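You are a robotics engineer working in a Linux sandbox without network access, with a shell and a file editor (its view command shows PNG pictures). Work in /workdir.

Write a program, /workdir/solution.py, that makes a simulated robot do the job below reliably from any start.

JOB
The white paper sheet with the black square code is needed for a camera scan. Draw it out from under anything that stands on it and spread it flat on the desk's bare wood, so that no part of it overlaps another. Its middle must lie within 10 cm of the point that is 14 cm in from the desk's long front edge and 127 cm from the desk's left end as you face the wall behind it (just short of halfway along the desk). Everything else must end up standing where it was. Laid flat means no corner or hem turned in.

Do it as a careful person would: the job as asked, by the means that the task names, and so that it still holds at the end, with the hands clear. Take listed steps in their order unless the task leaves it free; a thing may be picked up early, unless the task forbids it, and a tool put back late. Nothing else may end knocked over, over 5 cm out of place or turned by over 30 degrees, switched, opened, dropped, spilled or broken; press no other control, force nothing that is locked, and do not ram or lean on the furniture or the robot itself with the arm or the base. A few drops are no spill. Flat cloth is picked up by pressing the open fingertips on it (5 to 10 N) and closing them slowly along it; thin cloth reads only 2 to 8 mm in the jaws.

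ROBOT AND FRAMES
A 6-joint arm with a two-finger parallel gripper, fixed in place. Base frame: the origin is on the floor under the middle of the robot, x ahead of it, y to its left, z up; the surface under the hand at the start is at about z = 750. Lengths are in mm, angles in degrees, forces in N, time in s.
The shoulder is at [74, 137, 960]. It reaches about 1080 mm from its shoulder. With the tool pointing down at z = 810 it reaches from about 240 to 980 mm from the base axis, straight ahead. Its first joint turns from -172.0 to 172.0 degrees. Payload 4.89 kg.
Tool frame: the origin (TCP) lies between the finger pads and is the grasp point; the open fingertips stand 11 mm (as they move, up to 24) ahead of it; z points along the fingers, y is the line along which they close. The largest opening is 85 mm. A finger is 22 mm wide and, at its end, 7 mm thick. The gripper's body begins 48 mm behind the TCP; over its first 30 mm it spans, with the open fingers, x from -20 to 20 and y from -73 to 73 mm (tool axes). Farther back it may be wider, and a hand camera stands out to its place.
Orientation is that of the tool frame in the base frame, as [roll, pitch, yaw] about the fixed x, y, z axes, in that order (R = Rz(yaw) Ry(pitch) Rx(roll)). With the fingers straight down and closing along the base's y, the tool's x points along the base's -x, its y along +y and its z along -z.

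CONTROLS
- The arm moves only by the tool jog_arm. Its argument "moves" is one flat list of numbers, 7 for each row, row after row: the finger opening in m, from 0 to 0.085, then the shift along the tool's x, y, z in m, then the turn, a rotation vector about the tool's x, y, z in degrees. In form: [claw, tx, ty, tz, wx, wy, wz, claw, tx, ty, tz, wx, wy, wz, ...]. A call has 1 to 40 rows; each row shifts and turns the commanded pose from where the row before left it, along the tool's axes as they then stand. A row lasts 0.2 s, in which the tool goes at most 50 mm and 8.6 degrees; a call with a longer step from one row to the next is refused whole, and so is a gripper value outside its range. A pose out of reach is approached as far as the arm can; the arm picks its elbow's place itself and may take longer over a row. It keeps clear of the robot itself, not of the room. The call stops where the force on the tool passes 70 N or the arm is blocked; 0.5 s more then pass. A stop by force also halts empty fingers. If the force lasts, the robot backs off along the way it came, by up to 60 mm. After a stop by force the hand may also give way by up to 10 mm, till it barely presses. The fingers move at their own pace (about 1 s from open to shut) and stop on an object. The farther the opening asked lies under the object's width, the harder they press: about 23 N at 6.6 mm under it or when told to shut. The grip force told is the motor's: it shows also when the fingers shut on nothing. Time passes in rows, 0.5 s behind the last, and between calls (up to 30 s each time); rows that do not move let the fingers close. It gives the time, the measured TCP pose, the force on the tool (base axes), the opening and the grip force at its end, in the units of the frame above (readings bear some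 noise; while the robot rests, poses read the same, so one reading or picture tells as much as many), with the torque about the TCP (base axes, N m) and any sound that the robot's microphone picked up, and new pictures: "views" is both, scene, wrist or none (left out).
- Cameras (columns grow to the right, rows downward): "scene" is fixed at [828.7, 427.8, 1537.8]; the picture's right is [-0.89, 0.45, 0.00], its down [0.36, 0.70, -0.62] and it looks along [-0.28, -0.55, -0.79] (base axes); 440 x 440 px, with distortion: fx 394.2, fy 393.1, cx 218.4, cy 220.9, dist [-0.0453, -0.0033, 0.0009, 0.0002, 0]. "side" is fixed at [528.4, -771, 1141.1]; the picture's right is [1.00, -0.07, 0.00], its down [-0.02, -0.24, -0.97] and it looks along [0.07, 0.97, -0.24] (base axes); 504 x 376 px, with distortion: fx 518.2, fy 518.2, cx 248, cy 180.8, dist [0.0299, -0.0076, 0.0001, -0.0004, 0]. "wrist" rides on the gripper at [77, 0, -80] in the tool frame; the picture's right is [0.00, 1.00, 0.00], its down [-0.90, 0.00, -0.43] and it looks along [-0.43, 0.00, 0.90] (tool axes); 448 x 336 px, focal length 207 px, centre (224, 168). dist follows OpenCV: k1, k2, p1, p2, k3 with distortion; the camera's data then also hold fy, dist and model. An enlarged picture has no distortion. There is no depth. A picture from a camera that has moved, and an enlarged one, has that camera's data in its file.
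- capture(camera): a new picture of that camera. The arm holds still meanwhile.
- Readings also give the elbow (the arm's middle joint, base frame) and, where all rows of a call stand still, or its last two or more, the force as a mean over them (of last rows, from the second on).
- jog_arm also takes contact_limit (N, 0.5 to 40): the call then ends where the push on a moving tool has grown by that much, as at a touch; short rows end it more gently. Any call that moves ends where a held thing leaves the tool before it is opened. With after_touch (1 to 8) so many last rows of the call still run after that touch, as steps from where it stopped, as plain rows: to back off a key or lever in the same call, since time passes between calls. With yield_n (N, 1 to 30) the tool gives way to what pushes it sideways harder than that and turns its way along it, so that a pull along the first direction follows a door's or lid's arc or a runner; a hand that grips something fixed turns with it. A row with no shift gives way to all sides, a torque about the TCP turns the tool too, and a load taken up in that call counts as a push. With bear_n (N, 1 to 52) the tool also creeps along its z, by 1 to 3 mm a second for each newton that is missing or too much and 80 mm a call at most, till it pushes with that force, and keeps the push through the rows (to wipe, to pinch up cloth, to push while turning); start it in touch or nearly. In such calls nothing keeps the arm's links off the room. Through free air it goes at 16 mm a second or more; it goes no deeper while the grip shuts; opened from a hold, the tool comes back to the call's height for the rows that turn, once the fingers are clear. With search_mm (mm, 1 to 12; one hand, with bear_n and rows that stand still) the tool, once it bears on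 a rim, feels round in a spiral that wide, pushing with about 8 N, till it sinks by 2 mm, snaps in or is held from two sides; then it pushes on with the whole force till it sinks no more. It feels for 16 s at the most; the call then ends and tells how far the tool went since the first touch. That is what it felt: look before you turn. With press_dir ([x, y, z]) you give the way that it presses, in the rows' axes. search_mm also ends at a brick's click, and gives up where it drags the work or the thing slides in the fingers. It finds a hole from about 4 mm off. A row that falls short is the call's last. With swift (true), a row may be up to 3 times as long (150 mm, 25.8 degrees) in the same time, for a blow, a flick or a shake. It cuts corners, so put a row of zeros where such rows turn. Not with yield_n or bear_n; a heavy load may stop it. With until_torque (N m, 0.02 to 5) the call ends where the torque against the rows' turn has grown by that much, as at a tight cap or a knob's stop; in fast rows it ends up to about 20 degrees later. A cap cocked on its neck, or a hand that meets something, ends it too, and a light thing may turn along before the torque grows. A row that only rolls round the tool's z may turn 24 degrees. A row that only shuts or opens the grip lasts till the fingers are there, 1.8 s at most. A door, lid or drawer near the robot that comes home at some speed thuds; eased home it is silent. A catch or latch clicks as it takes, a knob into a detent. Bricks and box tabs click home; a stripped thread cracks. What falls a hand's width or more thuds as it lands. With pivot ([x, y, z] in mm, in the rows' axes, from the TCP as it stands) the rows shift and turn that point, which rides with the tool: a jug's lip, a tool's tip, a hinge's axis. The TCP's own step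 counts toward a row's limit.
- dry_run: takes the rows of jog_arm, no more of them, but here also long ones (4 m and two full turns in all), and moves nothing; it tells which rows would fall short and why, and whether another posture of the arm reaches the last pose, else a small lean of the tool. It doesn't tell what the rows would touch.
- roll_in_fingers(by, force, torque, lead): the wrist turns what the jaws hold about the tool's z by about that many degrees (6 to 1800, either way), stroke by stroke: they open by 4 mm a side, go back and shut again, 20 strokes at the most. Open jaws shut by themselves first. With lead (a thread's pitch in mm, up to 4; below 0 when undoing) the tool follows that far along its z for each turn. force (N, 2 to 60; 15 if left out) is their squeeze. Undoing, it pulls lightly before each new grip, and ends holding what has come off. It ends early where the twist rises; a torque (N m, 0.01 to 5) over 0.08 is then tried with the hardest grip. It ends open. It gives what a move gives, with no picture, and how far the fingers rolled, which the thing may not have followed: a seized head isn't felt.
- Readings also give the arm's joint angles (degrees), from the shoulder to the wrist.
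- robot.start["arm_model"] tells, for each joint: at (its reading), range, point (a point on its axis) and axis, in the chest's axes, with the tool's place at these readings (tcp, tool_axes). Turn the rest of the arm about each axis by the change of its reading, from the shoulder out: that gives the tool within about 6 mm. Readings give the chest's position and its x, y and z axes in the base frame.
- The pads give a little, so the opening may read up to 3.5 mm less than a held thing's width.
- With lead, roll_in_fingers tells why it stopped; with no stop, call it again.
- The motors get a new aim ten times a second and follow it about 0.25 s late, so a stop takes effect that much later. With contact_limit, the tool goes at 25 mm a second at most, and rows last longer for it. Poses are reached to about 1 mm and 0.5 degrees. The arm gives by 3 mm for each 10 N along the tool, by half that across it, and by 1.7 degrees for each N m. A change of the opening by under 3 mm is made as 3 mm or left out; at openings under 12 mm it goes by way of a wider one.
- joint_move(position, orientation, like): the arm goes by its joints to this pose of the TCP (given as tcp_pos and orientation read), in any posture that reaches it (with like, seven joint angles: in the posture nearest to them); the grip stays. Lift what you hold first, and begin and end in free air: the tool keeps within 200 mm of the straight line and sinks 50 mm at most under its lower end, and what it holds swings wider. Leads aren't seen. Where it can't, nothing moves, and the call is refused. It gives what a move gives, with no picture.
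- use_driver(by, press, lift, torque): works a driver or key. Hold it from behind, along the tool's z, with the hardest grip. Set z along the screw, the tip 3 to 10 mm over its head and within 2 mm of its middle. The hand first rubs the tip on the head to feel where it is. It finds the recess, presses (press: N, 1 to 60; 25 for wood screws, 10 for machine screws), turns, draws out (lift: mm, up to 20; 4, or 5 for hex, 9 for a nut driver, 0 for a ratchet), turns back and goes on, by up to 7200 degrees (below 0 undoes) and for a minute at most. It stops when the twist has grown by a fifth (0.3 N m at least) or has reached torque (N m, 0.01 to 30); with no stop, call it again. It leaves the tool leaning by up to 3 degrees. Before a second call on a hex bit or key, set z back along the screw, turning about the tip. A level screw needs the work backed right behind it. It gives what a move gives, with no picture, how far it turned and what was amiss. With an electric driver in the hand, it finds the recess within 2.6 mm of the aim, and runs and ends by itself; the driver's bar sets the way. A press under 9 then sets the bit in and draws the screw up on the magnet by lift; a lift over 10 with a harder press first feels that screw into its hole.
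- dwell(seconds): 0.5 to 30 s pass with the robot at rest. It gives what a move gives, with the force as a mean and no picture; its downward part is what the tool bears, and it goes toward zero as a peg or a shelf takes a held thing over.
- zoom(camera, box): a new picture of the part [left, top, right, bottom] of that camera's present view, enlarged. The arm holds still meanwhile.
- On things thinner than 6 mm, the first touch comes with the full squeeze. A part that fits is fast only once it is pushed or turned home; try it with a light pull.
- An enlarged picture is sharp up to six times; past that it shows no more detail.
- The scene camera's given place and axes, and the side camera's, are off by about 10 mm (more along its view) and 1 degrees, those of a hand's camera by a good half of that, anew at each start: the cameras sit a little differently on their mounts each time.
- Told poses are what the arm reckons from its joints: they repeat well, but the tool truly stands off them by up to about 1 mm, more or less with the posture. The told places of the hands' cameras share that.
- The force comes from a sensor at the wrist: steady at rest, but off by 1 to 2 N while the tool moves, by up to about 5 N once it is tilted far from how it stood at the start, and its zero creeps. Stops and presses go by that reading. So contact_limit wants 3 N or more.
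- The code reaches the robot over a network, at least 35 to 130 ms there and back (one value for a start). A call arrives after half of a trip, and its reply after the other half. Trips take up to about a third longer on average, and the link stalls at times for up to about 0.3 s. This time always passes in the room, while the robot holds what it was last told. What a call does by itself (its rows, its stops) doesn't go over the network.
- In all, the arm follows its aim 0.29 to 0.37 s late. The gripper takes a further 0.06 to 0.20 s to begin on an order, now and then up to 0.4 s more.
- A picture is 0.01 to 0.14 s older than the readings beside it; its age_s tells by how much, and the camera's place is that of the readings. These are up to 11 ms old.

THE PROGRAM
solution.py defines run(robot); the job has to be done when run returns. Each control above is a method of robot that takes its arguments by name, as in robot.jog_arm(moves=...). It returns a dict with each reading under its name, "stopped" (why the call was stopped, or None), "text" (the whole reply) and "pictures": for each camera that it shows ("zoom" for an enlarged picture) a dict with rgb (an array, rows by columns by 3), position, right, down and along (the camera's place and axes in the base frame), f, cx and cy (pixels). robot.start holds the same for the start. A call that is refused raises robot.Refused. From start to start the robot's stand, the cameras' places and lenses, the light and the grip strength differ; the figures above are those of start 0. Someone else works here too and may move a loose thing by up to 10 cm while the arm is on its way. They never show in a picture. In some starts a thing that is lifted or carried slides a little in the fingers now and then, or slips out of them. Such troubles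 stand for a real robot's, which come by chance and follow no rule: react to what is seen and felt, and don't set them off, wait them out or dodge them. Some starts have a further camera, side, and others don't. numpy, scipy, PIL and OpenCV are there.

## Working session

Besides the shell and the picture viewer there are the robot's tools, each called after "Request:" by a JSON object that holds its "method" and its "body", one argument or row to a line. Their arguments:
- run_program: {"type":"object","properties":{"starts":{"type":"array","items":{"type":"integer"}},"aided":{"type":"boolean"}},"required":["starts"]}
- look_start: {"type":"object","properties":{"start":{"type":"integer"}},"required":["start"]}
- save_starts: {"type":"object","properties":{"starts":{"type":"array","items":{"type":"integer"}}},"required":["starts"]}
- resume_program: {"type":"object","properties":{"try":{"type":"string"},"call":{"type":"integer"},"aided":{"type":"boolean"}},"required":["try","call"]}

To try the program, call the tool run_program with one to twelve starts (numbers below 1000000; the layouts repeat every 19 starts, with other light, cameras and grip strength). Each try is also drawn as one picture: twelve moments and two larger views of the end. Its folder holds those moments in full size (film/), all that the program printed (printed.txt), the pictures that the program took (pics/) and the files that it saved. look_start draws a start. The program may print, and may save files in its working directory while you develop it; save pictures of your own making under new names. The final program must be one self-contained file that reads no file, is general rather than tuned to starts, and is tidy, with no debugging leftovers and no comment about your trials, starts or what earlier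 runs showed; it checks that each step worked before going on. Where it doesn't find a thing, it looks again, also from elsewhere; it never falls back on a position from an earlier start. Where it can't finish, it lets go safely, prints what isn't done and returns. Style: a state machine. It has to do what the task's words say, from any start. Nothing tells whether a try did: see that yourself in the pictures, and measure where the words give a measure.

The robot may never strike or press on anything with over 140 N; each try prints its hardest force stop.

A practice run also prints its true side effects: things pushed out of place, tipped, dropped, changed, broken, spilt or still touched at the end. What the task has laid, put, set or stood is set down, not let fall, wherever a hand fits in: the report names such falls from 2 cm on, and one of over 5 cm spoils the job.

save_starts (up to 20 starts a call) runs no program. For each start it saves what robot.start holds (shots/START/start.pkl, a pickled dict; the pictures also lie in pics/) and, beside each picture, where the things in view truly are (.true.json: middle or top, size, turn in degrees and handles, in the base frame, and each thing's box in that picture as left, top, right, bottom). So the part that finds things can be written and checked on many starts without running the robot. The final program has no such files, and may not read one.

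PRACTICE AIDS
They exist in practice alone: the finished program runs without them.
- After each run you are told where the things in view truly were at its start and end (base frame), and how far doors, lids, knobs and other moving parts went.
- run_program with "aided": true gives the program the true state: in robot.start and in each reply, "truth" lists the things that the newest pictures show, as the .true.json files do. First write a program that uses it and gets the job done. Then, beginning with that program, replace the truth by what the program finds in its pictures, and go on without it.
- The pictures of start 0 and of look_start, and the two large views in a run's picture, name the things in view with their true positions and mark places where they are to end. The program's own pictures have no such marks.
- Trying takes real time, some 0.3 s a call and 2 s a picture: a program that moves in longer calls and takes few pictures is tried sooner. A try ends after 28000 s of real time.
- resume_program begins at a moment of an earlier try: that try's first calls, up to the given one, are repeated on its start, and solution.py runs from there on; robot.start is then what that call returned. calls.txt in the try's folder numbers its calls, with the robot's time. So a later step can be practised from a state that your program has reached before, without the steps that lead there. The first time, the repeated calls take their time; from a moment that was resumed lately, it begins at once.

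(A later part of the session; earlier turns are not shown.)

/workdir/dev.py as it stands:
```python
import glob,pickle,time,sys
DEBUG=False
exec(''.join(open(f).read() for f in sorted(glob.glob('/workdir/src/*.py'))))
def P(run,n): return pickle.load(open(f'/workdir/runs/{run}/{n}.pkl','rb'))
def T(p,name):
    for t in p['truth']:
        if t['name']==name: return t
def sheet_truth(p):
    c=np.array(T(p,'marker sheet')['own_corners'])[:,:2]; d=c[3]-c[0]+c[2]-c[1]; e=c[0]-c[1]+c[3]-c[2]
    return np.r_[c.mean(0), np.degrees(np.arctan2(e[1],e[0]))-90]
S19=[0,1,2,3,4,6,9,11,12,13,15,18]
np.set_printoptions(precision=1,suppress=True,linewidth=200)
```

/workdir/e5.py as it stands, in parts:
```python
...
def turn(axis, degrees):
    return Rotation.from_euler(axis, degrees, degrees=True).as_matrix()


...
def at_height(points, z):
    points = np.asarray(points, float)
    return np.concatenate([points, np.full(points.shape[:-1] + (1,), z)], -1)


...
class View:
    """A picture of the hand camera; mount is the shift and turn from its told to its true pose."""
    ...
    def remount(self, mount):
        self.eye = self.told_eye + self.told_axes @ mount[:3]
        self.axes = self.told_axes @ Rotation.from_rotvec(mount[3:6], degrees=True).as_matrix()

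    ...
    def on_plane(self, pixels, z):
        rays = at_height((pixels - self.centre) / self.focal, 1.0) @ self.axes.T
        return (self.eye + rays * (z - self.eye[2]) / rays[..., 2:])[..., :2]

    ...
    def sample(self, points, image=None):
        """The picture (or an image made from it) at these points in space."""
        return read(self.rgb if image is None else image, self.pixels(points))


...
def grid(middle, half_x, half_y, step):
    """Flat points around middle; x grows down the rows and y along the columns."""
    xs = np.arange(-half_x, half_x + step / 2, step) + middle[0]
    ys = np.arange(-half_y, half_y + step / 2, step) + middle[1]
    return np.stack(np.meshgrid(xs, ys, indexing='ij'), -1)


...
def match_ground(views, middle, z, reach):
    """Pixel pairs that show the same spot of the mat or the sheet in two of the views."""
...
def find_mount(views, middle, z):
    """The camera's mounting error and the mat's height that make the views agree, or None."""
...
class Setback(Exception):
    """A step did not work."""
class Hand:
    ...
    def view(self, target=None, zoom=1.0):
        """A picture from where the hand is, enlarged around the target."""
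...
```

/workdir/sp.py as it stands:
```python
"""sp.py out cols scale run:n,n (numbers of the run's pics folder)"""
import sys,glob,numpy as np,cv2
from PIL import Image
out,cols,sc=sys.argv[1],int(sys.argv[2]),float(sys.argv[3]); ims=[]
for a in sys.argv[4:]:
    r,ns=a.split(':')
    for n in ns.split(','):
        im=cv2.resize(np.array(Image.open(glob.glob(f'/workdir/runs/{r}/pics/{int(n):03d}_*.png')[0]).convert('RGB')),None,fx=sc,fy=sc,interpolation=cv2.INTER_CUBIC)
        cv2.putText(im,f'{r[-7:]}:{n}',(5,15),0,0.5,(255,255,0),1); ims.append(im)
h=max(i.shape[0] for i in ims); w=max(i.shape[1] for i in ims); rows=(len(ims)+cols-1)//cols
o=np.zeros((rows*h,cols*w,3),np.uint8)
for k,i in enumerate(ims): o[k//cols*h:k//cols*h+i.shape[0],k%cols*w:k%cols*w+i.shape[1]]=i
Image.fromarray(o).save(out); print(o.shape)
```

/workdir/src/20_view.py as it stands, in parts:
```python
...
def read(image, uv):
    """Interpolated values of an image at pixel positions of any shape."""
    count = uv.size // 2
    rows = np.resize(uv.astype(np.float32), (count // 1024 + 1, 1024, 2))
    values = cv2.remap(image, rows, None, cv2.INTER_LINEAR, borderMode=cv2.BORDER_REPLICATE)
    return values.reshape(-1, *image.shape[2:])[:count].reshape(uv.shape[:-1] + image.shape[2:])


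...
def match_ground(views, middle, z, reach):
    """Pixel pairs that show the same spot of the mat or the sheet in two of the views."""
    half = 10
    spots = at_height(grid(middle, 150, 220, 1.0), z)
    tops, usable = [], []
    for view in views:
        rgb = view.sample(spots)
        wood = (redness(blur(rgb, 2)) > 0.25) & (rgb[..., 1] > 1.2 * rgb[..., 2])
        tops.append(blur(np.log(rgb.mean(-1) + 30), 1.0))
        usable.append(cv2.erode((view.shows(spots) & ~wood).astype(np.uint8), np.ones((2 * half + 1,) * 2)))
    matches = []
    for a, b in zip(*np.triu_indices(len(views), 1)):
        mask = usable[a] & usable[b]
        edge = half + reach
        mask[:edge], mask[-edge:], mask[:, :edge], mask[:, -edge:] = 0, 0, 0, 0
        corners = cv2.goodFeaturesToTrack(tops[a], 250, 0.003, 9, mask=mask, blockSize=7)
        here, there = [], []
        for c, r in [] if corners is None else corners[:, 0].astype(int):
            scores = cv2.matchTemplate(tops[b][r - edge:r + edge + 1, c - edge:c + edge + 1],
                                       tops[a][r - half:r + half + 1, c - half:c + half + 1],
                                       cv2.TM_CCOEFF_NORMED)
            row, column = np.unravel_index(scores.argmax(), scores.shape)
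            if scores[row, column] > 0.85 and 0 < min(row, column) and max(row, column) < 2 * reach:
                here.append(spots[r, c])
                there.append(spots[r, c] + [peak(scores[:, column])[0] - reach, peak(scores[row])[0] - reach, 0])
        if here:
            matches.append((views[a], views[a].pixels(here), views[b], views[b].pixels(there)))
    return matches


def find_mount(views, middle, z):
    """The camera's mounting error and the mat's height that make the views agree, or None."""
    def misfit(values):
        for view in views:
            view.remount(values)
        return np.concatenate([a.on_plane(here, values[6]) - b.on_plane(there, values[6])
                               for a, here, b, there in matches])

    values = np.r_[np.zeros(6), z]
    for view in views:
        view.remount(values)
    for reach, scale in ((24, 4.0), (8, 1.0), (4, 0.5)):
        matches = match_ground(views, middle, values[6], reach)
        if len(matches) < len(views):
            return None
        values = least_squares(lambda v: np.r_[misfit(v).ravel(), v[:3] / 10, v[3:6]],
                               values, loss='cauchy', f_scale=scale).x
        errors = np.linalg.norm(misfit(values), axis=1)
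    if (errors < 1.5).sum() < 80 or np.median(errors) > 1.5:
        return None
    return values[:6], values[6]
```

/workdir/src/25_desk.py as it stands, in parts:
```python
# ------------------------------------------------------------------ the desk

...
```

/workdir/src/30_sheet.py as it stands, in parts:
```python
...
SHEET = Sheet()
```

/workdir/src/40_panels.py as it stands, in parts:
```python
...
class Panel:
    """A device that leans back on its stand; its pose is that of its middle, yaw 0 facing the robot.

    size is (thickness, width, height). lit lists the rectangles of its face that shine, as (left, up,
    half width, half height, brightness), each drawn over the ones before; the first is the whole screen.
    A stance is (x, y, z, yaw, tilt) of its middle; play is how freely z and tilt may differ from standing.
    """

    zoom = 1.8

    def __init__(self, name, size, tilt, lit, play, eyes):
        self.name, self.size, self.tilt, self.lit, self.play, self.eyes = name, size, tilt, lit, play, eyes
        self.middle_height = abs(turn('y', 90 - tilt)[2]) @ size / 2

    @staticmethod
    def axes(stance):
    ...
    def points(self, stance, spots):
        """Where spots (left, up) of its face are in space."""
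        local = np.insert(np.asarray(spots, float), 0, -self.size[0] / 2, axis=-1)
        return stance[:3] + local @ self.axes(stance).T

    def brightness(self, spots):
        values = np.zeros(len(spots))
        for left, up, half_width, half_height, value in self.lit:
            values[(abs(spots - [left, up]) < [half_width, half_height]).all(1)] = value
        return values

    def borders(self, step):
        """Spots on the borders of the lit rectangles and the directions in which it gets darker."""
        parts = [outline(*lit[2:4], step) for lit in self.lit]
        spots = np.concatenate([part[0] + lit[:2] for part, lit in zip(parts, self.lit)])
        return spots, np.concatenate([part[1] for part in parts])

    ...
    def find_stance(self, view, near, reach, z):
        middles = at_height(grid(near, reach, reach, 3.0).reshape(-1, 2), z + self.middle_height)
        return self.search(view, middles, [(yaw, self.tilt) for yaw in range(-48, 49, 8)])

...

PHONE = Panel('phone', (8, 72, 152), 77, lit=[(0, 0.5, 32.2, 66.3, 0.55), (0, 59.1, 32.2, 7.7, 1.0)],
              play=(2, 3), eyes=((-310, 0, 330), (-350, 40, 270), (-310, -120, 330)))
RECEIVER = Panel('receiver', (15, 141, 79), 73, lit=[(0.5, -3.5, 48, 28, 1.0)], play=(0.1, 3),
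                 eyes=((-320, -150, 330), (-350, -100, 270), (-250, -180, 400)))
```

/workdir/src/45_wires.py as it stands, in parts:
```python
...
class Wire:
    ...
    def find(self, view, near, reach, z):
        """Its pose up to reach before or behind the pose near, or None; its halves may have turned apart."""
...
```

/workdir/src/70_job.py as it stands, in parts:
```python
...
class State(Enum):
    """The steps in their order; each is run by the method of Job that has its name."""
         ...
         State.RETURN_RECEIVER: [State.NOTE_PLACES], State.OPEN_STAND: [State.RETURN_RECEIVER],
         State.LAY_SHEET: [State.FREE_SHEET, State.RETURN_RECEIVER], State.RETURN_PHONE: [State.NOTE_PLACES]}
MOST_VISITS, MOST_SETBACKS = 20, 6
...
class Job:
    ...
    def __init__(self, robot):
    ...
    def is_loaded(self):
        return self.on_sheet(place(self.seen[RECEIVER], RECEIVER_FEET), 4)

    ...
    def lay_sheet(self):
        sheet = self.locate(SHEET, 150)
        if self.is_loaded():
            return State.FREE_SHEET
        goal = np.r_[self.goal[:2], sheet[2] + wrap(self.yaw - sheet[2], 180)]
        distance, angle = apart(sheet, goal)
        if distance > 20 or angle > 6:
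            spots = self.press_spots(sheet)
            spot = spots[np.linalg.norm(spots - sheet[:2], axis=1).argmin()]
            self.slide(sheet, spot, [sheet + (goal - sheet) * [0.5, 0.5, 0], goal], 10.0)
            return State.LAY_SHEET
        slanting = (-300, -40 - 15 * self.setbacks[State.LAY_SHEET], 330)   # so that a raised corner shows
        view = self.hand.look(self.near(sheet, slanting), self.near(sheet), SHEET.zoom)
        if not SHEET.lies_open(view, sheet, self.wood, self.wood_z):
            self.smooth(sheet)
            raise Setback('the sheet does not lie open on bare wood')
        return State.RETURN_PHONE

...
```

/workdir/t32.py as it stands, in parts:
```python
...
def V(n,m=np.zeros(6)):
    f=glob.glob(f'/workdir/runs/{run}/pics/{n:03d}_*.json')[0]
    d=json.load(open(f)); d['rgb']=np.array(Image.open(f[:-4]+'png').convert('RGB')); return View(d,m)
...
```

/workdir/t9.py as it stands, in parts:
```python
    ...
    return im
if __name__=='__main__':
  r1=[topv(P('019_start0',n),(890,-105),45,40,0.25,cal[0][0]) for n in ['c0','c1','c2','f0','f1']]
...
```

View /workdir/pics/w.png

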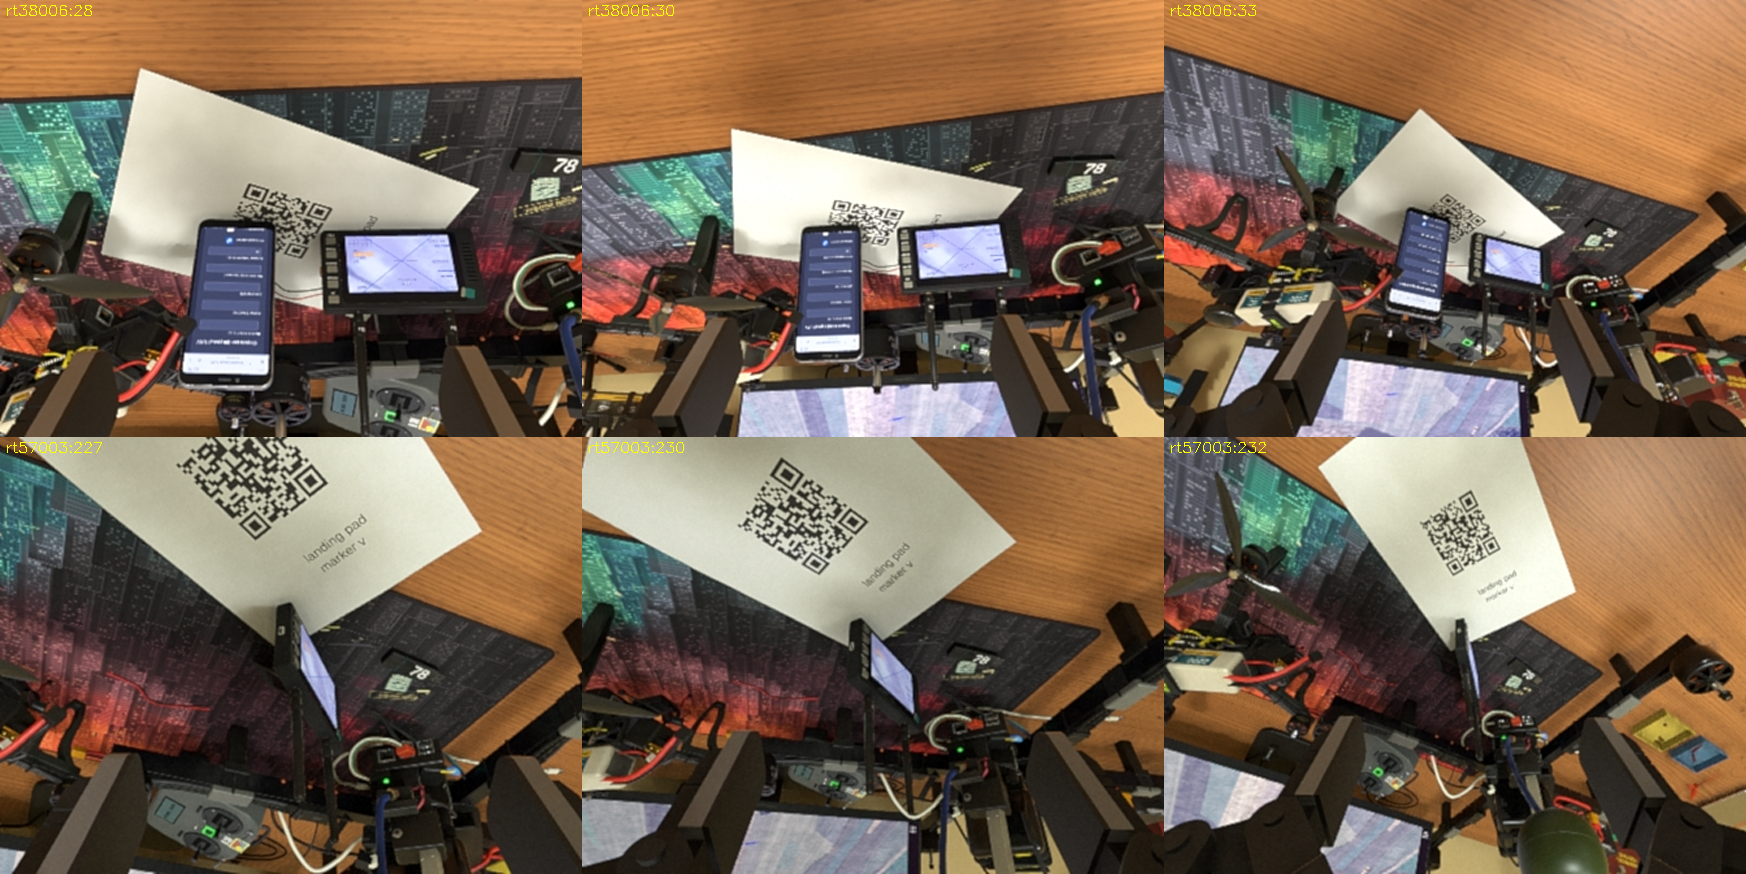

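```bash
cd /workdir; cat > off.py <<'E'
from dev import *
import json,os
from PIL import Image
def V(run,n,m=np.zeros(6)):
    f=glob.glob(f'/workdir/runs/{run}/pics/{n:03d}_*.json')[0]
    d=json.load(open(f)); d['rgb']=np.array(Image.open(f[:-4]+'png').convert('RGB')); return View(d,m)
def Z(run,kind='zoom'): return sorted(int(os.path.basename(f)[:3]) for f in glob.glob(f'/workdir/runs/{run}/pics/*_{kind}.png'))
def cal(run):
    f=f'/workdir/runs/{run}/cal.pkl'
    if os.path.exists(f): return pickle.load(open(f,'rb'))
    sheet=SHEET.find(V(run,2),np.array([800.,0]),250,750)
    w=Z(run,'wrist')[2]; ns=[n for n in Z(run) if n<w][-5:]
    mount,z=find_mount([V(run,n) for n in ns],np.r_[sheet[:2],750],750)
    after=[n for n in Z(run) if n>w]
    sheet=SHEET.find(V(run,after[1],mount),sheet,110,z)
    pickle.dump((mount,z,sheet,after),open(f,'wb')); return mount,z,sheet,after
E
cat > t33.py <<'E'
from off import *
run='096_start38006'; mount,z,sheet,after=cal(run); print(mount,z,sheet)
fe=Panel.fit_edges
def f(self,view,glow,start):
    s=fe(self,view,glow,start); print('   start',start,'fit',s)
    if s is not None:
        border, normals = self.borders(12.0)
        inside = grid(self.lit[0][:2], *np.array(self.lit[0][2:4]) - 10, 16).reshape(-1, 2)
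        spots = np.concatenate([border + 2.2 * normals, border - 4 * normals, inside])
        c,p=view.sample(self.points(s,spots)),self.brightness(spots)
        print('   corr',np.corrcoef(c[:,2],p)[0,1],'screen',np.median(c[p>0],0),'dark',np.median(c[p==0],0))
    return s
Panel.fit_edges=f
for k,n in enumerate(after[2:8]): print(n,PHONE.find(V(run,n,mount),sheet,150+40*(k%3),z))
run='096_start57003'; mount,z,sheet,after=cal(run); print(mount,z,sheet)
for n in (193,195,197,200,215,217,227,230,232,280,282,285,298,307): print(n,RECEIVER.find(V(run,n,mount),np.array([920,170.]),110,z), SHEET.find(V(run,n,mount),np.array([780,60.]),150,z))
E
python t33.py; python sp.py pics/w.png 3 1.2 096_start57003:200,215,217,282,285,298
```

```text
[ 3.7 -9.2 29.4  0.2  0.   0.4] 752.0984740932228 [930.4  70.6 -22.4]
   start [912.4  28.6 827.1   8.   77. ] fit None
28 None
   start [899.4  33.6 827.1  16.   77. ] fit None
30 None
   start [826.4  95.6 827.1   0.   77. ] fit None
33 None
   start [828.4 121.6 827.1   0.   77. ] fit None
35 None
   start [824.4 132.6 827.1   0.   77. ] fit None
38 None
   start [898.4  32.6 827.1  16.   77. ] fit None
40 None
[-6.8  0.3 -4.6  0.2  0.1 -0.2] 753.0638448739488 [915.9  62.2 -22.8]
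   start [813. 177. 793.   0.  73.] fit [812.1 174.7 793.   -4.1  72.5]
   corr 0.9932960534633534 screen [171.5 177.8 224.1] dark [19.8 18.7 23.8]
193 [812.1 174.7  -4.1] [779.4  68.3 -27.6]
   start [897.  99. 793. -24.  73.] fit None
195 None None
   start [810. 174. 793.   0.  73.] fit [811.3 174.5 793.   -4.   73. ]
   corr 0.9931636084600244 screen [170.4 178.1 224.8] dark [19.5 19.  23. ]
197 [811.3 174.5  -4. ] [780.4  67.6 -27.6]
   start [813. 174. 793.   0.  73.] fit [812.  174.6 793.   -4.2  72.6]
   corr 0.9932786941993482 screen [175.3 180.1 226.5] dark [19.2 18.5 23.7]
200 [812.  174.6  -4.2] [779.3  68.1 -27.6]
   start [933. 183. 793.   8.  73.] fit [932.5 183.4 793.    0.7  89.4]
   corr 0.992910999460143 screen [170.7 178.3 223.8] dark [15.1 16.2 22.6]
215 [932.5 183.4   0.7] [815.5  68.5 -23.6]
   start [930. 183. 793.   0.  73.] fit [931.9 182.6 793.    0.8  89.3]
   corr 0.9928018221575174 screen [164.5 170.2 213.9] dark [18.8 19.7 26.4]
217 [931.9 182.6   0.8] [813.1  66.9 -24.1]
   start [861. 189. 793. -40.  73.] fit None
227 None [727.9  74.1 -24.2]
   start [876. 189. 793. -40.  73.] fit [871.3 190.7 793.  -42.5  89. ]
   corr 0.9823551348636048 screen [153.6 157.7 197. ] dark [36.2 38.2 50.1]
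230 [871.3 190.7 -42.5] [728.1  73.9 -23.8]
   start [819.  81. 793. -24.  73.] fit None
232 None [728.2  74.7 -24.4]
   start [876. 189. 793. -40.  73.] fit [871.5 191.  793.  -42.5  88.9]
   corr 0.9837718626462191 screen [161.  166.4 207.1] dark [35.1 38.1 53.4]
280 [871.5 191.  -42.5] [728.2  74.2 -23.8]
   start [822.  84. 793. -24.  73.] fit None
282 None [728.3  74.3 -24.4]
   start [861. 189. 793. -40.  73.] fit None
285 None [728.3  74.  -24.1]
   start [930. 165. 793.   8.  73.] fit [929.8 165.2 793.    0.5  89.5]
   corr 0.9927177508815903 screen [168.6 175.6 220.9] dark [10.  10.4 18.5]
298 [929.8 165.2   0.5] None
   start [930. 165. 793.   8.  73.] fit [931.2 165.8 793.   -0.   89.5]
   corr 0.9932822064325104 screen [165.2 170.5 214.5] dark [10.1 11.1 20.2]
307 [931.2 165.8  -0. ] None
(806, 1614, 3)
```

View /workdir/pics/w.png

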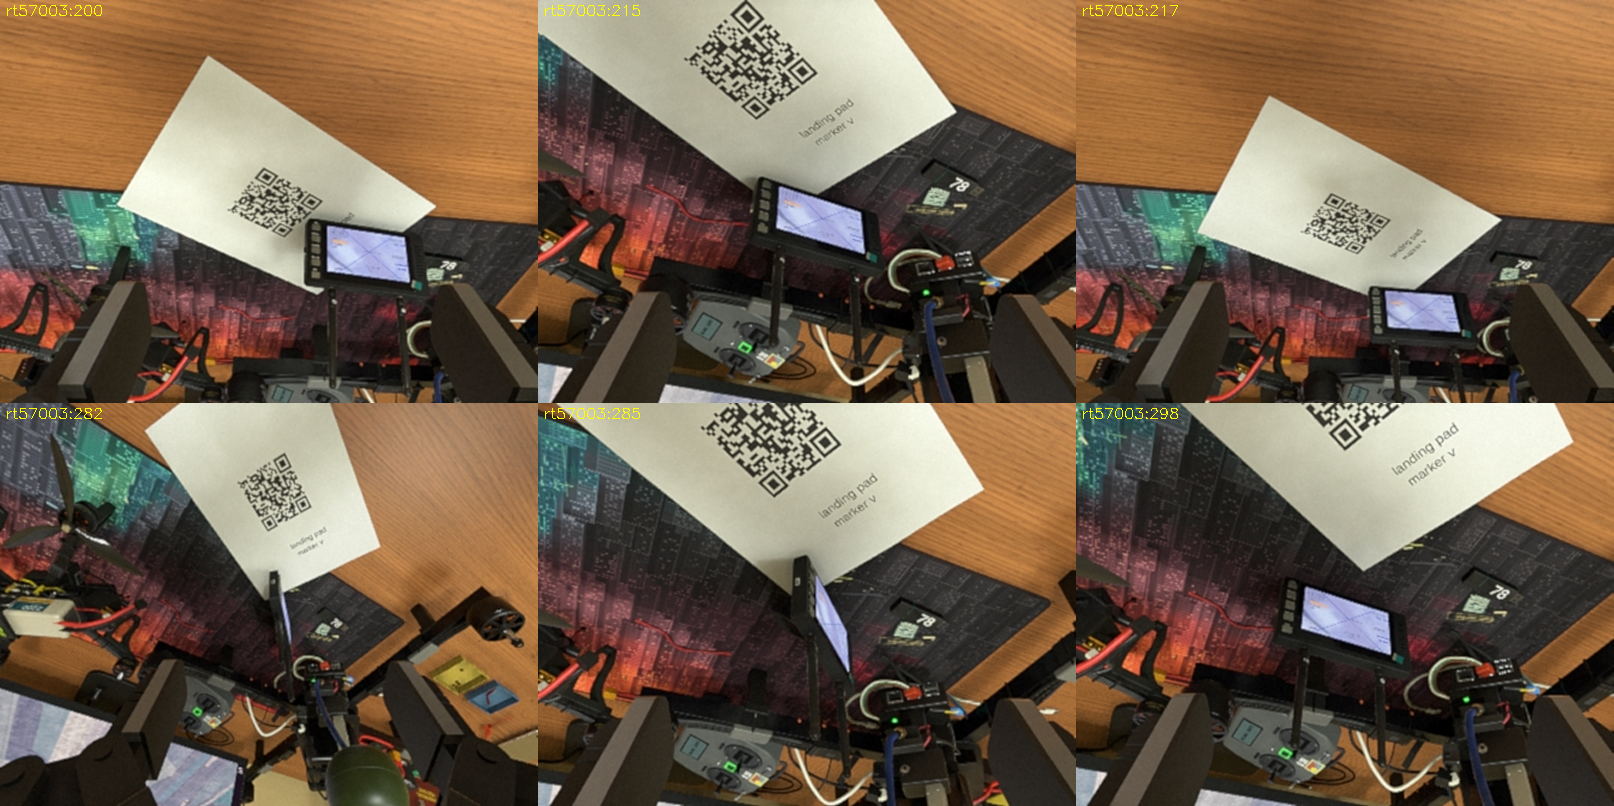

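```bash
cd /workdir; cat > t34.py <<'E'
from off import *
def show(run,values=None,stages=((24, 4.0), (8, 1.0), (4, 0.5))):
    sheet=SHEET.find(V(run,2),np.array([800.,0]),250,750); print(run,'first sheet',sheet)
    w=Z(run,'wrist')[2]; views=[V(run,n) for n in [n for n in Z(run) if n<w][-5:]]
    middle=np.r_[sheet[:2],750]
    def misfit(values):
        for view in views: view.remount(values)
        return np.concatenate([a.on_plane(here, values[6]) - b.on_plane(there, values[6]) for a, here, b, there in matches])
    values=np.r_[np.zeros(6),750] if values is None else values
    for view in views: view.remount(values)
    for reach,scale in stages:
        matches=match_ground(views,middle,values[6],reach)
        values = least_squares(lambda v: np.r_[misfit(v).ravel(), v[:3] / 10, v[3:6]], values, loss='cauchy', f_scale=scale).x
        e=np.linalg.norm(misfit(values),axis=1); k=np.cumsum([0]+[len(m[1]) for m in matches])
        print(reach,values,' '.join('%d%d:%d/%d'%(views.index(m[0]),views.index(m[2]),(e[k[i]:k[i+1]]<1.5).sum(),len(m[1])) for i,m in enumerate(matches)), 'med %.2f'%np.median(e))
if __name__=='__main__':
    show('096_start38006'); show('096_start38006',stages=((40,6.0),(24, 4.0), (8, 1.0), (4, 0.5))); show('096_start57003'); show('093_start25276')
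E
python t34.py; python sp.py pics/w.png 3 1.1 096_start38006:2,6,11,13,16,18
```

```text
096_start38006 first sheet [931.3  58.8 -21.8]
24 [  6.9 -10.6  41.9  -0.1  -0.6  -1.1 752.5] 01:3/42 02:0/20 03:0/16 04:1/64 12:47/96 13:51/165 14:97/162 23:0/21 24:57/81 34:36/101 med 2.12
8 [  4.   -8.9  36.1   0.2  -0.    0.4 752.2] 01:6/27 02:3/8 03:2/11 04:4/29 12:80/98 13:43/118 14:106/132 23:38/62 24:84/98 34:38/80 med 0.85
4 [  3.7  -9.2  29.4   0.2   0.    0.4 752.1] 01:1/9 02:1/6 03:2/9 04:3/10 12:82/88 13:56/97 14:103/112 23:45/63 24:89/95 34:49/72 med 0.58
096_start38006 first sheet [931.3  58.8 -21.8]
40 [  3.6 -10.2  -3.    0.2   0.    0.2 753.1] 01:15/106 02:3/83 03:5/73 04:13/124 12:49/76 13:64/133 14:76/126 23:7/61 24:42/68 34:25/88 med 2.14
24 [  3.4  -7.   -5.    0.6   0.1   0.5 752.9] 01:87/172 02:62/113 03:49/101 04:83/150 12:59/87 13:74/151 14:86/139 23:45/75 24:56/89 34:59/92 med 1.25
8 [  4.2  -8.8  -8.9   0.4  -0.    0.5 752.5] 01:120/154 02:92/109 03:83/94 04:118/154 12:87/102 13:98/140 14:123/148 23:74/83 24:94/111 34:79/94 med 0.39
4 [  4.2  -9.   -9.3   0.3  -0.    0.5 752.5] 01:125/131 02:98/106 03:88/88 04:123/141 12:94/104 13:103/109 14:124/134 23:78/81 24:101/114 34:86/90 med 0.29
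096_start57003 first sheet [919.   64.3 -23. ]
24 [ -7.5   0.4  -2.2   0.2   0.2  -0.3 753.3] 01:115/209 02:85/120 03:75/130 04:105/169 12:88/113 13:80/151 14:120/173 23:53/72 24:78/105 34:80/113 med 0.85
8 [ -6.9   0.4  -4.4   0.2   0.2  -0.2 753.1] 01:136/167 02:98/114 03:88/102 04:130/174 12:102/110 13:99/143 14:137/161 23:77/85 24:105/115 34:85/100 med 0.31
4 [ -6.8   0.3  -4.6   0.2   0.1  -0.2 753.1] 01:140/150 02:102/114 03:90/95 04:134/154 12:103/107 13:101/109 14:136/144 23:77/82 24:108/115 34:84/86 med 0.20
093_start25276 first sheet [924.2  55.5 -23. ]
24 [ -1.5  -0.5 -15.    0.4   0.6  -0.3 753.9] 01:97/175 02:66/100 03:49/83 04:83/152 12:87/105 13:82/155 14:115/162 23:53/73 24:75/91 34:70/95 med 0.92
8 [ -1.2  -0.4 -18.    0.4   0.6  -0.2 753.6] 01:136/161 02:95/107 03:82/99 04:123/155 12:103/115 13:97/136 14:129/157 23:75/83 24:95/111 34:79/88 med 0.36
4 [ -1.2  -0.4 -18.5   0.4   0.6  -0.2 753.6] 01:148/158 02:104/115 03:88/92 04:134/148 12:102/109 13:96/105 14:127/130 23:81/83 24:100/109 34:78/78 med 0.27
(740, 1479, 3)
```

View /workdir/pics/w.png

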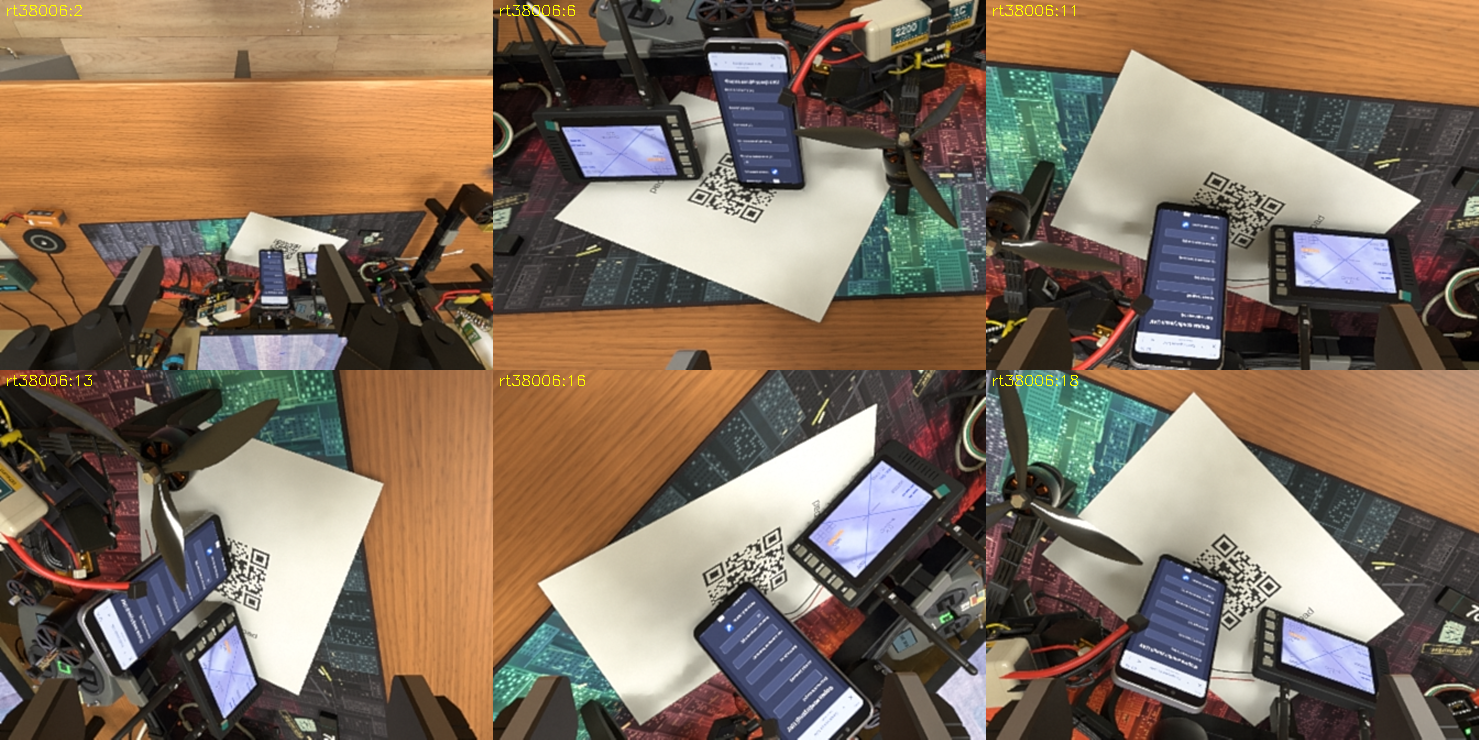

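```bash
cd /workdir; nproc; python - <<'E'
p='src/20_view.py'; s=open(p).read()
s=s.replace("spots = at_height(grid(middle, 150, 220, 1.0), z)","spots = at_height(grid(middle, 140 + reach, 210 + reach, 1.0), z)")
old=s[s.index("def find_mount"):s.index("# ------------------------------------------------------------------ the desk")]
new='''def find_mount(views, middle, z):
    """The camera's mounting error and the mat's height that make every two of the views agree, or None."""
    def misfits(values):
        for view in views:
            view.remount(values)
        return [a.on_plane(here, values[6]) - b.on_plane(there, values[6]) for a, here, b, there in matches]

    values = np.r_[np.zeros(6), z]
    for view in views:
        view.remount(values)
    for reach, scale in ((64, 16.0), (32, 6.0), (16, 2.0), (8, 1.0), (4, 0.5)):
        matches = match_ground(views, middle, values[6], reach)
        if len(matches) < len(views) * (len(views) - 1) / 2:
            return None
        values = least_squares(lambda v: np.r_[np.concatenate(misfits(v)).ravel(), v[:3] / 10, v[3:6]],
                               values, loss='cauchy', f_scale=scale).x
        close = [np.linalg.norm(misfit, axis=1) < 1.5 for misfit in misfits(values)]
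    if any(pair.sum() < 12 or pair.mean() < 0.5 for pair in close):
        return None
    return values[:6], values[6]


'''
s=s.replace(old,new); open(p,'w').write(s)
p='src/40_panels.py'; s=open(p).read()
s=s.replace("""    A stance is (x, y, z, yaw, tilt) of its middle; play is how freely z and tilt may differ from standing.
""","""    A stance is (x, y, z, yaw, tilt) of its middle; play is how freely z and tilt may differ from standing.
    tilts are those at which it may stand, the first with its stand wide open.
""")
s=s.replace("""    def __init__(self, name, size, tilt, lit, play, eyes):
        self.name, self.size, self.tilt, self.lit, self.play, self.eyes = name, size, tilt, lit, play, eyes
        self.middle_height = abs(turn('y', 90 - tilt)[2]) @ size / 2
""","""    def __init__(self, name, size, tilts, lit, play, eyes):
        self.name, self.size, self.tilts, self.lit, self.play, self.eyes = name, size, tilts, lit, play, eyes
        self.tilt = tilts[0]
        self.middle_height = abs(turn('y', 90 - self.tilt)[2]) @ size / 2
""")
s=s.replace("[(yaw, self.tilt) for yaw in range(-48, 49, 8)]","[(yaw, tilt) for yaw in range(-56, 49, 8) for tilt in self.tilts]")
s=s.replace("(8, 72, 152), 77,","(8, 72, 152), (77,),").replace("(15, 141, 79), 73,","(15, 141, 79), (73, 87),").replace("(-350, -100, 270), (-250, -180, 400)))","(-350, -100, 270), (-430, -70, 300)))")
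open(p,'w').write(s)
p='src/70_job.py'; s=open(p).read()
s=s.replace("State.LAY_SHEET: [State.FREE_SHEET, State.RETURN_RECEIVER]","State.LAY_SHEET: [State.DRAW_SHEET, State.RETURN_RECEIVER]")
s=s.replace("""        if self.is_loaded():
            return State.FREE_SHEET
        goal =""","""        if self.is_loaded():
            if State.FREE_SHEET in self.undone:
                raise Setback('the receiver still stands on the sheet')
            return State.FREE_SHEET
        self.undone.pop(State.FREE_SHEET, None)
        goal =""")
open(p,'w').write(s)
E
cat > t35.py <<'E'
import os; os.environ['OMP_NUM_THREADS']=os.environ['OPENBLAS_NUM_THREADS']='1'
from off import *
from multiprocessing import Pool
cv2.setNumThreads(1)
def one(a):
    run,extra=a
    try:
        sheet=SHEET.find(V(run,2),np.array([800.,0]),250,750)
        w=Z(run,'wrist')[2]; views=[V(run,n) for n in [n for n in Z(run) if n<w][-5:]]
        if extra:
            rng=np.random.default_rng(extra+int(run.split('start')[1])); m=rng.normal(size=6)*[7,7,10,.7,.7,.7]
            for v in views: v.remount(m); v.told_eye,v.told_axes=v.eye,v.axes
        t=time.time(); r=find_mount(views,np.r_[sheet[:2],750],750); t=time.time()-t
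        if r is None: return f'{run} {extra} NONE {m if extra else ""}'
        s=SHEET.find(views[1],sheet,110,r[1]); y=min((-37,13,63),key=lambda y:abs(y-s[1]))
        return f'{run} {extra} {r[0]} z {r[1]:.1f} err {s[:2]-[917,y]} {t:.1f}s'
    except Exception as e: return f'{run} {e!r}'
runs=[os.path.basename(r) for p in sys.argv[2:] for r in sorted(glob.glob(f'runs/{p}_*'))]
with Pool(os.cpu_count()) as P_:
    for l in P_.imap(one,[(r,int(sys.argv[1])) for r in runs]): print(l,flush=True)
E
time timeout 250 python t35.py 0 087 093 095 096 069 070
```

```text
2
087_start10496 0 [ 4.8  4.2  9.  -0.1  0.3  0.7] z 752.9 err [-0.2 -1. ] 1.6s
087_start11551 0 [-0.8 -1.5  2.7 -0.2  0.1 -0.1] z 752.7 err [-2.3 -0.3] 1.7s
087_start12604 0 [-6.1 -0.6 -3.9  0.2 -0.1 -0.3] z 753.0 err [ 1.2 -0.3] 1.7s
087_start13659 0 [ 1.4  1.3  6.   0.3 -0.7 -0. ] z 753.3 err [-0.1 -1.2] 1.7s
087_start8388 0 [-4.9 -7.3  9.2 -0.1 -0.  -0.2] z 751.7 err [1.5 0.5] 1.6s
087_start9443 0 [ 0.9  4.   1.3  0.1 -0.5 -0. ] z 752.8 err [-0.6 -1.2] 1.7s
093_start20001 0 [ 3.7  1.8 -6.6 -0.1 -0.4 -0.3] z 753.6 err [-2.1  0.7] 1.7s
093_start21056 0 [-3.8 -1.9  7.2  0.  -0.9  0.1] z 751.9 err [0.3 1.1] 1.6s
093_start22111 0 [-4.4 -1.  12.1 -0.3 -0.4 -0.4] z 752.8 err [ 0.5 -0.2] 1.7s
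093_start23166 0 [-2.9 -4.2 -1.6 -0.1 -0.5 -0.3] z 752.8 err [-2.4 -0.2] 1.7s
093_start24221 0 [-2.3 -2.   6.9  0.4 -0.6 -0.2] z 753.0 err [-1.5 -0.7] 1.6s
093_start25276 0 [ -1.2  -0.4 -18.5   0.4   0.6  -0.2] z 753.6 err [ 0.  -1.3] 1.6s
095_start26331 0 [ 4.6 -1.   1.4  0.2  0.4  0.1] z 754.4 err [-2.  -0.1] 1.7s
095_start27386 0 [-1.   0.2 -9.7 -0.2  0.3  0. ] z 752.8 err [ 0.1 -1.5] 1.8s
095_start28442 0 [ 1.9 -0.1  5.9 -0.3 -0.9  0.2] z 753.3 err [-0.9 -0.4] 1.9s
095_start30496 0 [ 5.8  3.9  1.4 -0.1 -0.5 -0.5] z 752.3 err [-2.1 -0.1] 1.9s
095_start31551 0 [-0.7 -7.8  0.1 -0.4 -0.1  0.5] z 753.1 err [ 0.1 -0.6] 1.8s
095_start32606 0 [-2.4 -3.1 10.3 -0.3 -0.4 -0.4] z 752.7 err [-0.5  0.1] 1.9s
096_start38006 0 [ 3.7 -9.2 29.4  0.2  0.   0.4] z 752.1 err [11.8  7.9] 1.6s
096_start47500 0 [ 0.9  0.4  4.4 -0.4 -0.4 -0.6] z 752.9 err [ 1.1 -1.8] 1.8s
096_start57003 0 [-6.8  0.3 -4.6  0.2  0.1 -0.2] z 753.1 err [-0.7 -1.4] 1.7s
096_start66509 0 [-5.2 -3.6 -2.2  0.9 -0.1 -0.6] z 752.5 err [-0.5 -1.3] 1.7s
096_start76012 0 [ 3.1  0.   3.5  0.  -0.1  0.4] z 753.0 err [ 0.3 -0.3] 1.7s
096_start85517 0 [ 5.7  1.  10.9 -0.4 -0.1  0.1] z 752.4 err [0.1 0.9] 1.6s
069_start1001 0 [-3.1 -2.7 -3.2 -0.1 -0.3  0.1] z 753.1 err [-0.7 -1.2] 1.7s
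069_start2052 0 [ 0.1 -1.4 -2.   0.  -0.2  0.4] z 752.7 err [-0.4  0.2] 1.7s
069_start3107 0 [-0.3  1.6 -9.1  0.3  0.4  0.5] z 753.0 err [-0.8 -0.1] 1.8s
069_start4160 0 [-1.6 -2.7 -7.8  0.4  0.3  0.2] z 752.5 err [0.5 0.1] 1.7s
069_start5219 0 [-3.1  2.1  9.4  0.  -0.6 -0.2] z 752.7 err [-1.6 -0.4] 1.7s
069_start6274 0 [ 4.   2.3 -4.9  0.2  0.   0. ] z 752.4 err [-0.6 -0.7] 1.7s
070_start140498 0 [ 1.6 -0.2 -6.2 -0.1  0.5  0.1] z 752.8 err [ 0.3 -0.5] 1.7s
070_start18386 0 [ 4.4 -5.  -9.5 -0.4  0.2  0.3] z 752.5 err [-1.6 -0. ] 1.6s
070_start29441 0 [-3.8 -4.  12.6  0.4 -0.3  0.1] z 752.8 err [-0.9  0.6] 1.7s
070_start351555 0 [ 1.9 -7.4  2.3 -0.6  0.5  0.7] z 752.4 err [ 1.1 -1.3] 1.7s
070_start7333 0 [ 2.3 -8.1 -7.1  0.  -0.6  0.4] z 753.0 err [-0.2  0. ] 1.6s
070_start862610 0 [-0.3  4.8  5.1 -0.4 -0.1 -0.1] z 752.6 err [-0.1 -0.6] 1.6s
Traceback (most recent call last):
  File "<stdin>", line 3, in <module>
ValueError: substring not found

real	0m35.100s
user	1m4.875s
sys	0m1.699s
```

```bash
cd /workdir; python - <<'E'
def sub(s,a,b):
    assert a in s,a
    return s.replace(a,b)
p='src/20_view.py'; s=open(p).read()
s=sub(s,"spots = at_height(grid(middle, 150, 220, 1.0), z)","spots = at_height(grid(middle, 140 + reach, 210 + reach, 1.0), z)")
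i=s.index("def find_mount"); j=s.index("    return values[:6], values[6]\n")
new='''def find_mount(views, middle, z):
    """The camera's mounting error and the mat's height that make every two of the views agree, or None."""
    def misfits(values):
        for view in views:
            view.remount(values)
        return [a.on_plane(here, values[6]) - b.on_plane(there, values[6]) for a, here, b, there in matches]

    values = np.r_[np.zeros(6), z]
    for view in views:
        view.remount(values)
    for reach, scale in ((64, 16.0), (32, 6.0), (16, 2.0), (8, 1.0), (4, 0.5)):
        matches = match_ground(views, middle, values[6], reach)
        if len(matches) < len(views) * (len(views) - 1) / 2:
            return None
        values = least_squares(lambda v: np.r_[np.concatenate(misfits(v)).ravel(), v[:3] / 10, v[3:6]],
                               values, loss='cauchy', f_scale=scale).x
        close = [np.linalg.norm(misfit, axis=1) < 1.5 for misfit in misfits(values)]
    if any(pair.sum() < 12 or pair.mean() < 0.5 for pair in close):
        return None
'''
s=s[:i]+new+s[j:]; open(p,'w').write(s)
p='src/40_panels.py'; s=open(p).read()
s=sub(s,"""    A stance is (x, y, z, yaw, tilt) of its middle; play is how freely z and tilt may differ from standing.
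""","""    A stance is (x, y, z, yaw, tilt) of its middle; play is how freely z and tilt may differ from standing.
    tilts are those at which it may stand, the first with its stand wide open.
""")
s=sub(s,"""    def __init__(self, name, size, tilt, lit, play, eyes):
        self.name, self.size, self.tilt, self.lit, self.play, self.eyes = name, size, tilt, lit, play, eyes
        self.middle_height = abs(turn('y', 90 - tilt)[2]) @ size / 2
""","""    def __init__(self, name, size, tilts, lit, play, eyes):
        self.name, self.size, self.tilts, self.lit, self.play, self.eyes = name, size, tilts, lit, play, eyes
        self.tilt = tilts[0]
        self.middle_height = abs(turn('y', 90 - self.tilt)[2]) @ size / 2
""")
s=sub(s,"[(yaw, self.tilt) for yaw in range(-48, 49, 8)]","[(yaw, tilt) for yaw in range(-56, 49, 8) for tilt in self.tilts]")
s=sub(sub(sub(s,"(8, 72, 152), 77,","(8, 72, 152), (77,),"),"(15, 141, 79), 73,","(15, 141, 79), (73, 87),"),"(-350, -100, 270), (-250, -180, 400)))","(-350, -100, 270), (-430, -70, 300)))")
open(p,'w').write(s)
p='src/70_job.py'; s=open(p).read()
s=sub(s,"State.LAY_SHEET: [State.FREE_SHEET, State.RETURN_RECEIVER]","State.LAY_SHEET: [State.DRAW_SHEET, State.RETURN_RECEIVER]")
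s=sub(s,"""        if self.is_loaded():
            return State.FREE_SHEET
        goal =""","""        if self.is_loaded():
            if State.FREE_SHEET in self.undone:
                raise Setback('the receiver still stands on the sheet')
            return State.FREE_SHEET
        self.undone.pop(State.FREE_SHEET, None)
        goal =""")
open(p,'w').write(s)
E
time timeout 250 python t35.py 0 087 093 095 096 069 070; timeout 200 python t35.py 1 093 095 096
```

```text
087_start10496 0 [ 4.8  4.2  9.1 -0.1  0.3  0.7] z 752.9 err [-0.2 -1. ] 3.3s
087_start11551 0 [-0.8 -1.5  2.7 -0.2  0.1 -0.1] z 752.7 err [-2.3 -0.3] 3.2s
087_start12604 0 [-6.2 -0.6 -4.   0.2 -0.1 -0.3] z 753.0 err [ 1.2 -0.2] 3.1s
087_start13659 0 [ 1.4  1.3  6.   0.3 -0.7 -0. ] z 753.3 err [-0.1 -1.2] 3.2s
087_start8388 0 [-4.9 -7.4  9.1 -0.1 -0.  -0.2] z 751.7 err [1.4 0.4] 3.0s
087_start9443 0 [ 0.9  4.   1.3  0.1 -0.5 -0. ] z 752.9 err [-0.6 -1.2] 3.2s
093_start20001 0 [ 3.7  1.8 -6.6 -0.1 -0.4 -0.3] z 753.6 err [-2.1  0.7] 3.0s
093_start21056 0 [-3.9 -1.9  7.3  0.  -0.8  0.1] z 751.9 err [0.3 1.1] 3.0s
093_start22111 0 [-4.4 -1.  12.1 -0.3 -0.4 -0.4] z 752.8 err [ 0.5 -0.2] 3.1s
093_start23166 0 [-2.9 -4.2 -1.6 -0.1 -0.5 -0.3] z 752.8 err [-2.4 -0.2] 3.0s
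093_start24221 0 [-2.4 -1.9  6.9  0.5 -0.6 -0.2] z 753.0 err [-1.5 -0.7] 2.9s
093_start25276 0 [ -1.2  -0.4 -18.5   0.4   0.6  -0.2] z 753.7 err [ 0.  -1.3] 2.9s
095_start26331 0 [ 4.6 -1.1  1.4  0.2  0.4  0.1] z 754.4 err [-2.  -0.1] 3.0s
095_start27386 0 [-1.   0.2 -9.7 -0.2  0.3  0. ] z 752.8 err [ 0.1 -1.5] 2.9s
095_start28442 0 [ 1.9  0.   5.9 -0.3 -0.9  0.2] z 753.3 err [-0.9 -0.4] 3.1s
095_start30496 0 [ 5.8  3.9  1.4 -0.1 -0.5 -0.5] z 752.3 err [-2.1 -0.1] 3.0s
095_start31551 0 [-0.7 -7.8  0.2 -0.4 -0.1  0.5] z 753.1 err [ 0.1 -0.6] 2.8s
095_start32606 0 [-2.3 -3.2 10.3 -0.3 -0.4 -0.4] z 752.7 err [-0.5  0.1] 2.9s
096_start38006 0 [ 4.2 -9.  -9.4  0.3  0.   0.5] z 752.5 err [-0.2 -0.7] 2.8s
096_start47500 0 [ 0.9  0.4  4.5 -0.4 -0.4 -0.6] z 752.9 err [ 1.2 -1.8] 3.1s
096_start57003 0 [-6.8  0.3 -4.6  0.2  0.2 -0.2] z 753.1 err [-0.7 -1.4] 2.9s
096_start66509 0 [-5.2 -3.6 -2.1  1.  -0.1 -0.6] z 752.5 err [-0.5 -1.3] 2.9s
096_start76012 0 [ 3.1  0.   3.6  0.  -0.1  0.4] z 753.1 err [ 0.3 -0.3] 2.9s
096_start85517 0 [ 5.7  1.  10.8 -0.4 -0.1  0.1] z 752.4 err [0.1 0.9] 2.8s
069_start1001 0 [-3.1 -2.7 -3.2 -0.1 -0.3  0.1] z 753.1 err [-0.6 -1.2] 2.9s
069_start2052 0 [ 0.1 -1.5 -2.1  0.  -0.2  0.4] z 752.7 err [-0.4  0.2] 2.9s
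069_start3107 0 [-0.3  1.6 -9.1  0.3  0.4  0.5] z 753.0 err [-0.8 -0.1] 2.8s
069_start4160 0 [-1.6 -2.6 -7.8  0.4  0.3  0.2] z 752.5 err [0.5 0.1] 3.0s
069_start5219 0 [-3.1  2.   9.4  0.  -0.6 -0.2] z 752.7 err [-1.6 -0.4] 2.9s
069_start6274 0 [ 4.   2.4 -4.9  0.2  0.   0. ] z 752.4 err [-0.6 -0.7] 3.0s
070_start140498 0 [ 1.6 -0.1 -6.2 -0.1  0.5  0.1] z 752.9 err [ 0.3 -0.5] 2.9s
070_start18386 0 [ 4.4 -5.  -9.5 -0.4  0.2  0.3] z 752.5 err [-1.6 -0. ] 2.8s
070_start29441 0 [-3.8 -4.  12.7  0.4 -0.3  0.1] z 752.7 err [-0.9  0.6] 2.9s
070_start351555 0 [ 1.9 -7.4  2.3 -0.6  0.5  0.7] z 752.4 err [ 1.  -1.3] 2.9s
070_start7333 0 [ 2.3 -8.2 -7.1 -0.  -0.6  0.4] z 753.0 err [-0.2  0.1] 2.8s
070_start862610 0 [-0.3  4.8  5.1 -0.4 -0.1 -0.1] z 752.6 err [-0.1 -0.6] 2.9s
093_start20001 1 [  4.6   3.5 -11.8  -0.7  -2.   -1.2] z 753.6 err [-2.1  0.7] 3.0s
093_start21056 1 [ -3.7 -20.1  -3.5   0.4  -2.5  -0.4] z 751.9 err [0.3 1.1] 2.5s
093_start22111 1 [-12.2   3.7  18.7   0.7   0.5  -0.1] z 752.8 err [ 0.5 -0.2] 2.9s
093_start23166 1 [ -0.1  -7.5 -10.7   1.1  -0.6   0.2] z 752.8 err [-2.4 -0.2] 2.9s
093_start24221 1 [-21.9  -5.3  -5.2  -0.5   0.9  -0.8] z 753.0 err [-1.5 -0.7] 2.6s
093_start25276 1 [  3.9  -4.9 -27.9   0.7   0.7   0.1] z 753.6 err [ 0.  -1.3] 2.8s
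095_start26331 1 [ 5.1  0.2 -9.9 -0.1 -0.2  0.6] z 754.4 err [-2.  -0.1] 2.8s
095_start27386 1 [ -1.    4.8 -14.2   0.7   1.   -0.2] z 752.8 err [ 0.1 -1.5] 2.9s
095_start28442 1 [ 2.7 -5.1  3.4 -1.  -2.3 -1.1] z 753.3 err [-0.9 -0.4] 3.0s
095_start30496 1 [ 6.4 11.2 12.5 -0.3 -0.6 -0.6] z 752.3 err [-2.1 -0.1] 3.0s
095_start31551 1 [ -2.4 -19.5   3.    1.3   0.3   1.4] z 753.2 err [ 0.2 -0.4] 2.3s
095_start32606 1 [-1.5  4.8 12.   0.1 -0.3 -0.4] z 752.7 err [-0.5  0.1] 2.9s
096_start38006 1 [ 12.1   3.6 -22.1   0.4   1.    0.7] z 752.5 err [-0.2 -0.7] 2.8s
096_start47500 1 [ 6.1 -7.7 -0.3  0.7 -1.2 -0.4] z 752.9 err [ 1.2 -1.8] 3.0s
096_start57003 1 [ -5.6  -6.9 -14.6   1.3  -0.1  -0.6] z 753.1 err [-0.7 -1.4] 2.8s
096_start66509 1 [ 1.5 -1.   6.2  0.6 -1.1 -1. ] z 752.5 err [-0.5 -1.3] 2.9s
096_start76012 1 [ 3.8 -5.5  4.8 -0.4  0.3  0.6] z 753.0 err [ 0.3 -0.3] 2.9s
096_start85517 1 [25.4 -5.6  1.6 -1.4  1.   0.7] z 752.4 err [0.1 0.9] 2.5s
real	0m57.553s
user	1m50.362s
sys	0m1.480s
```

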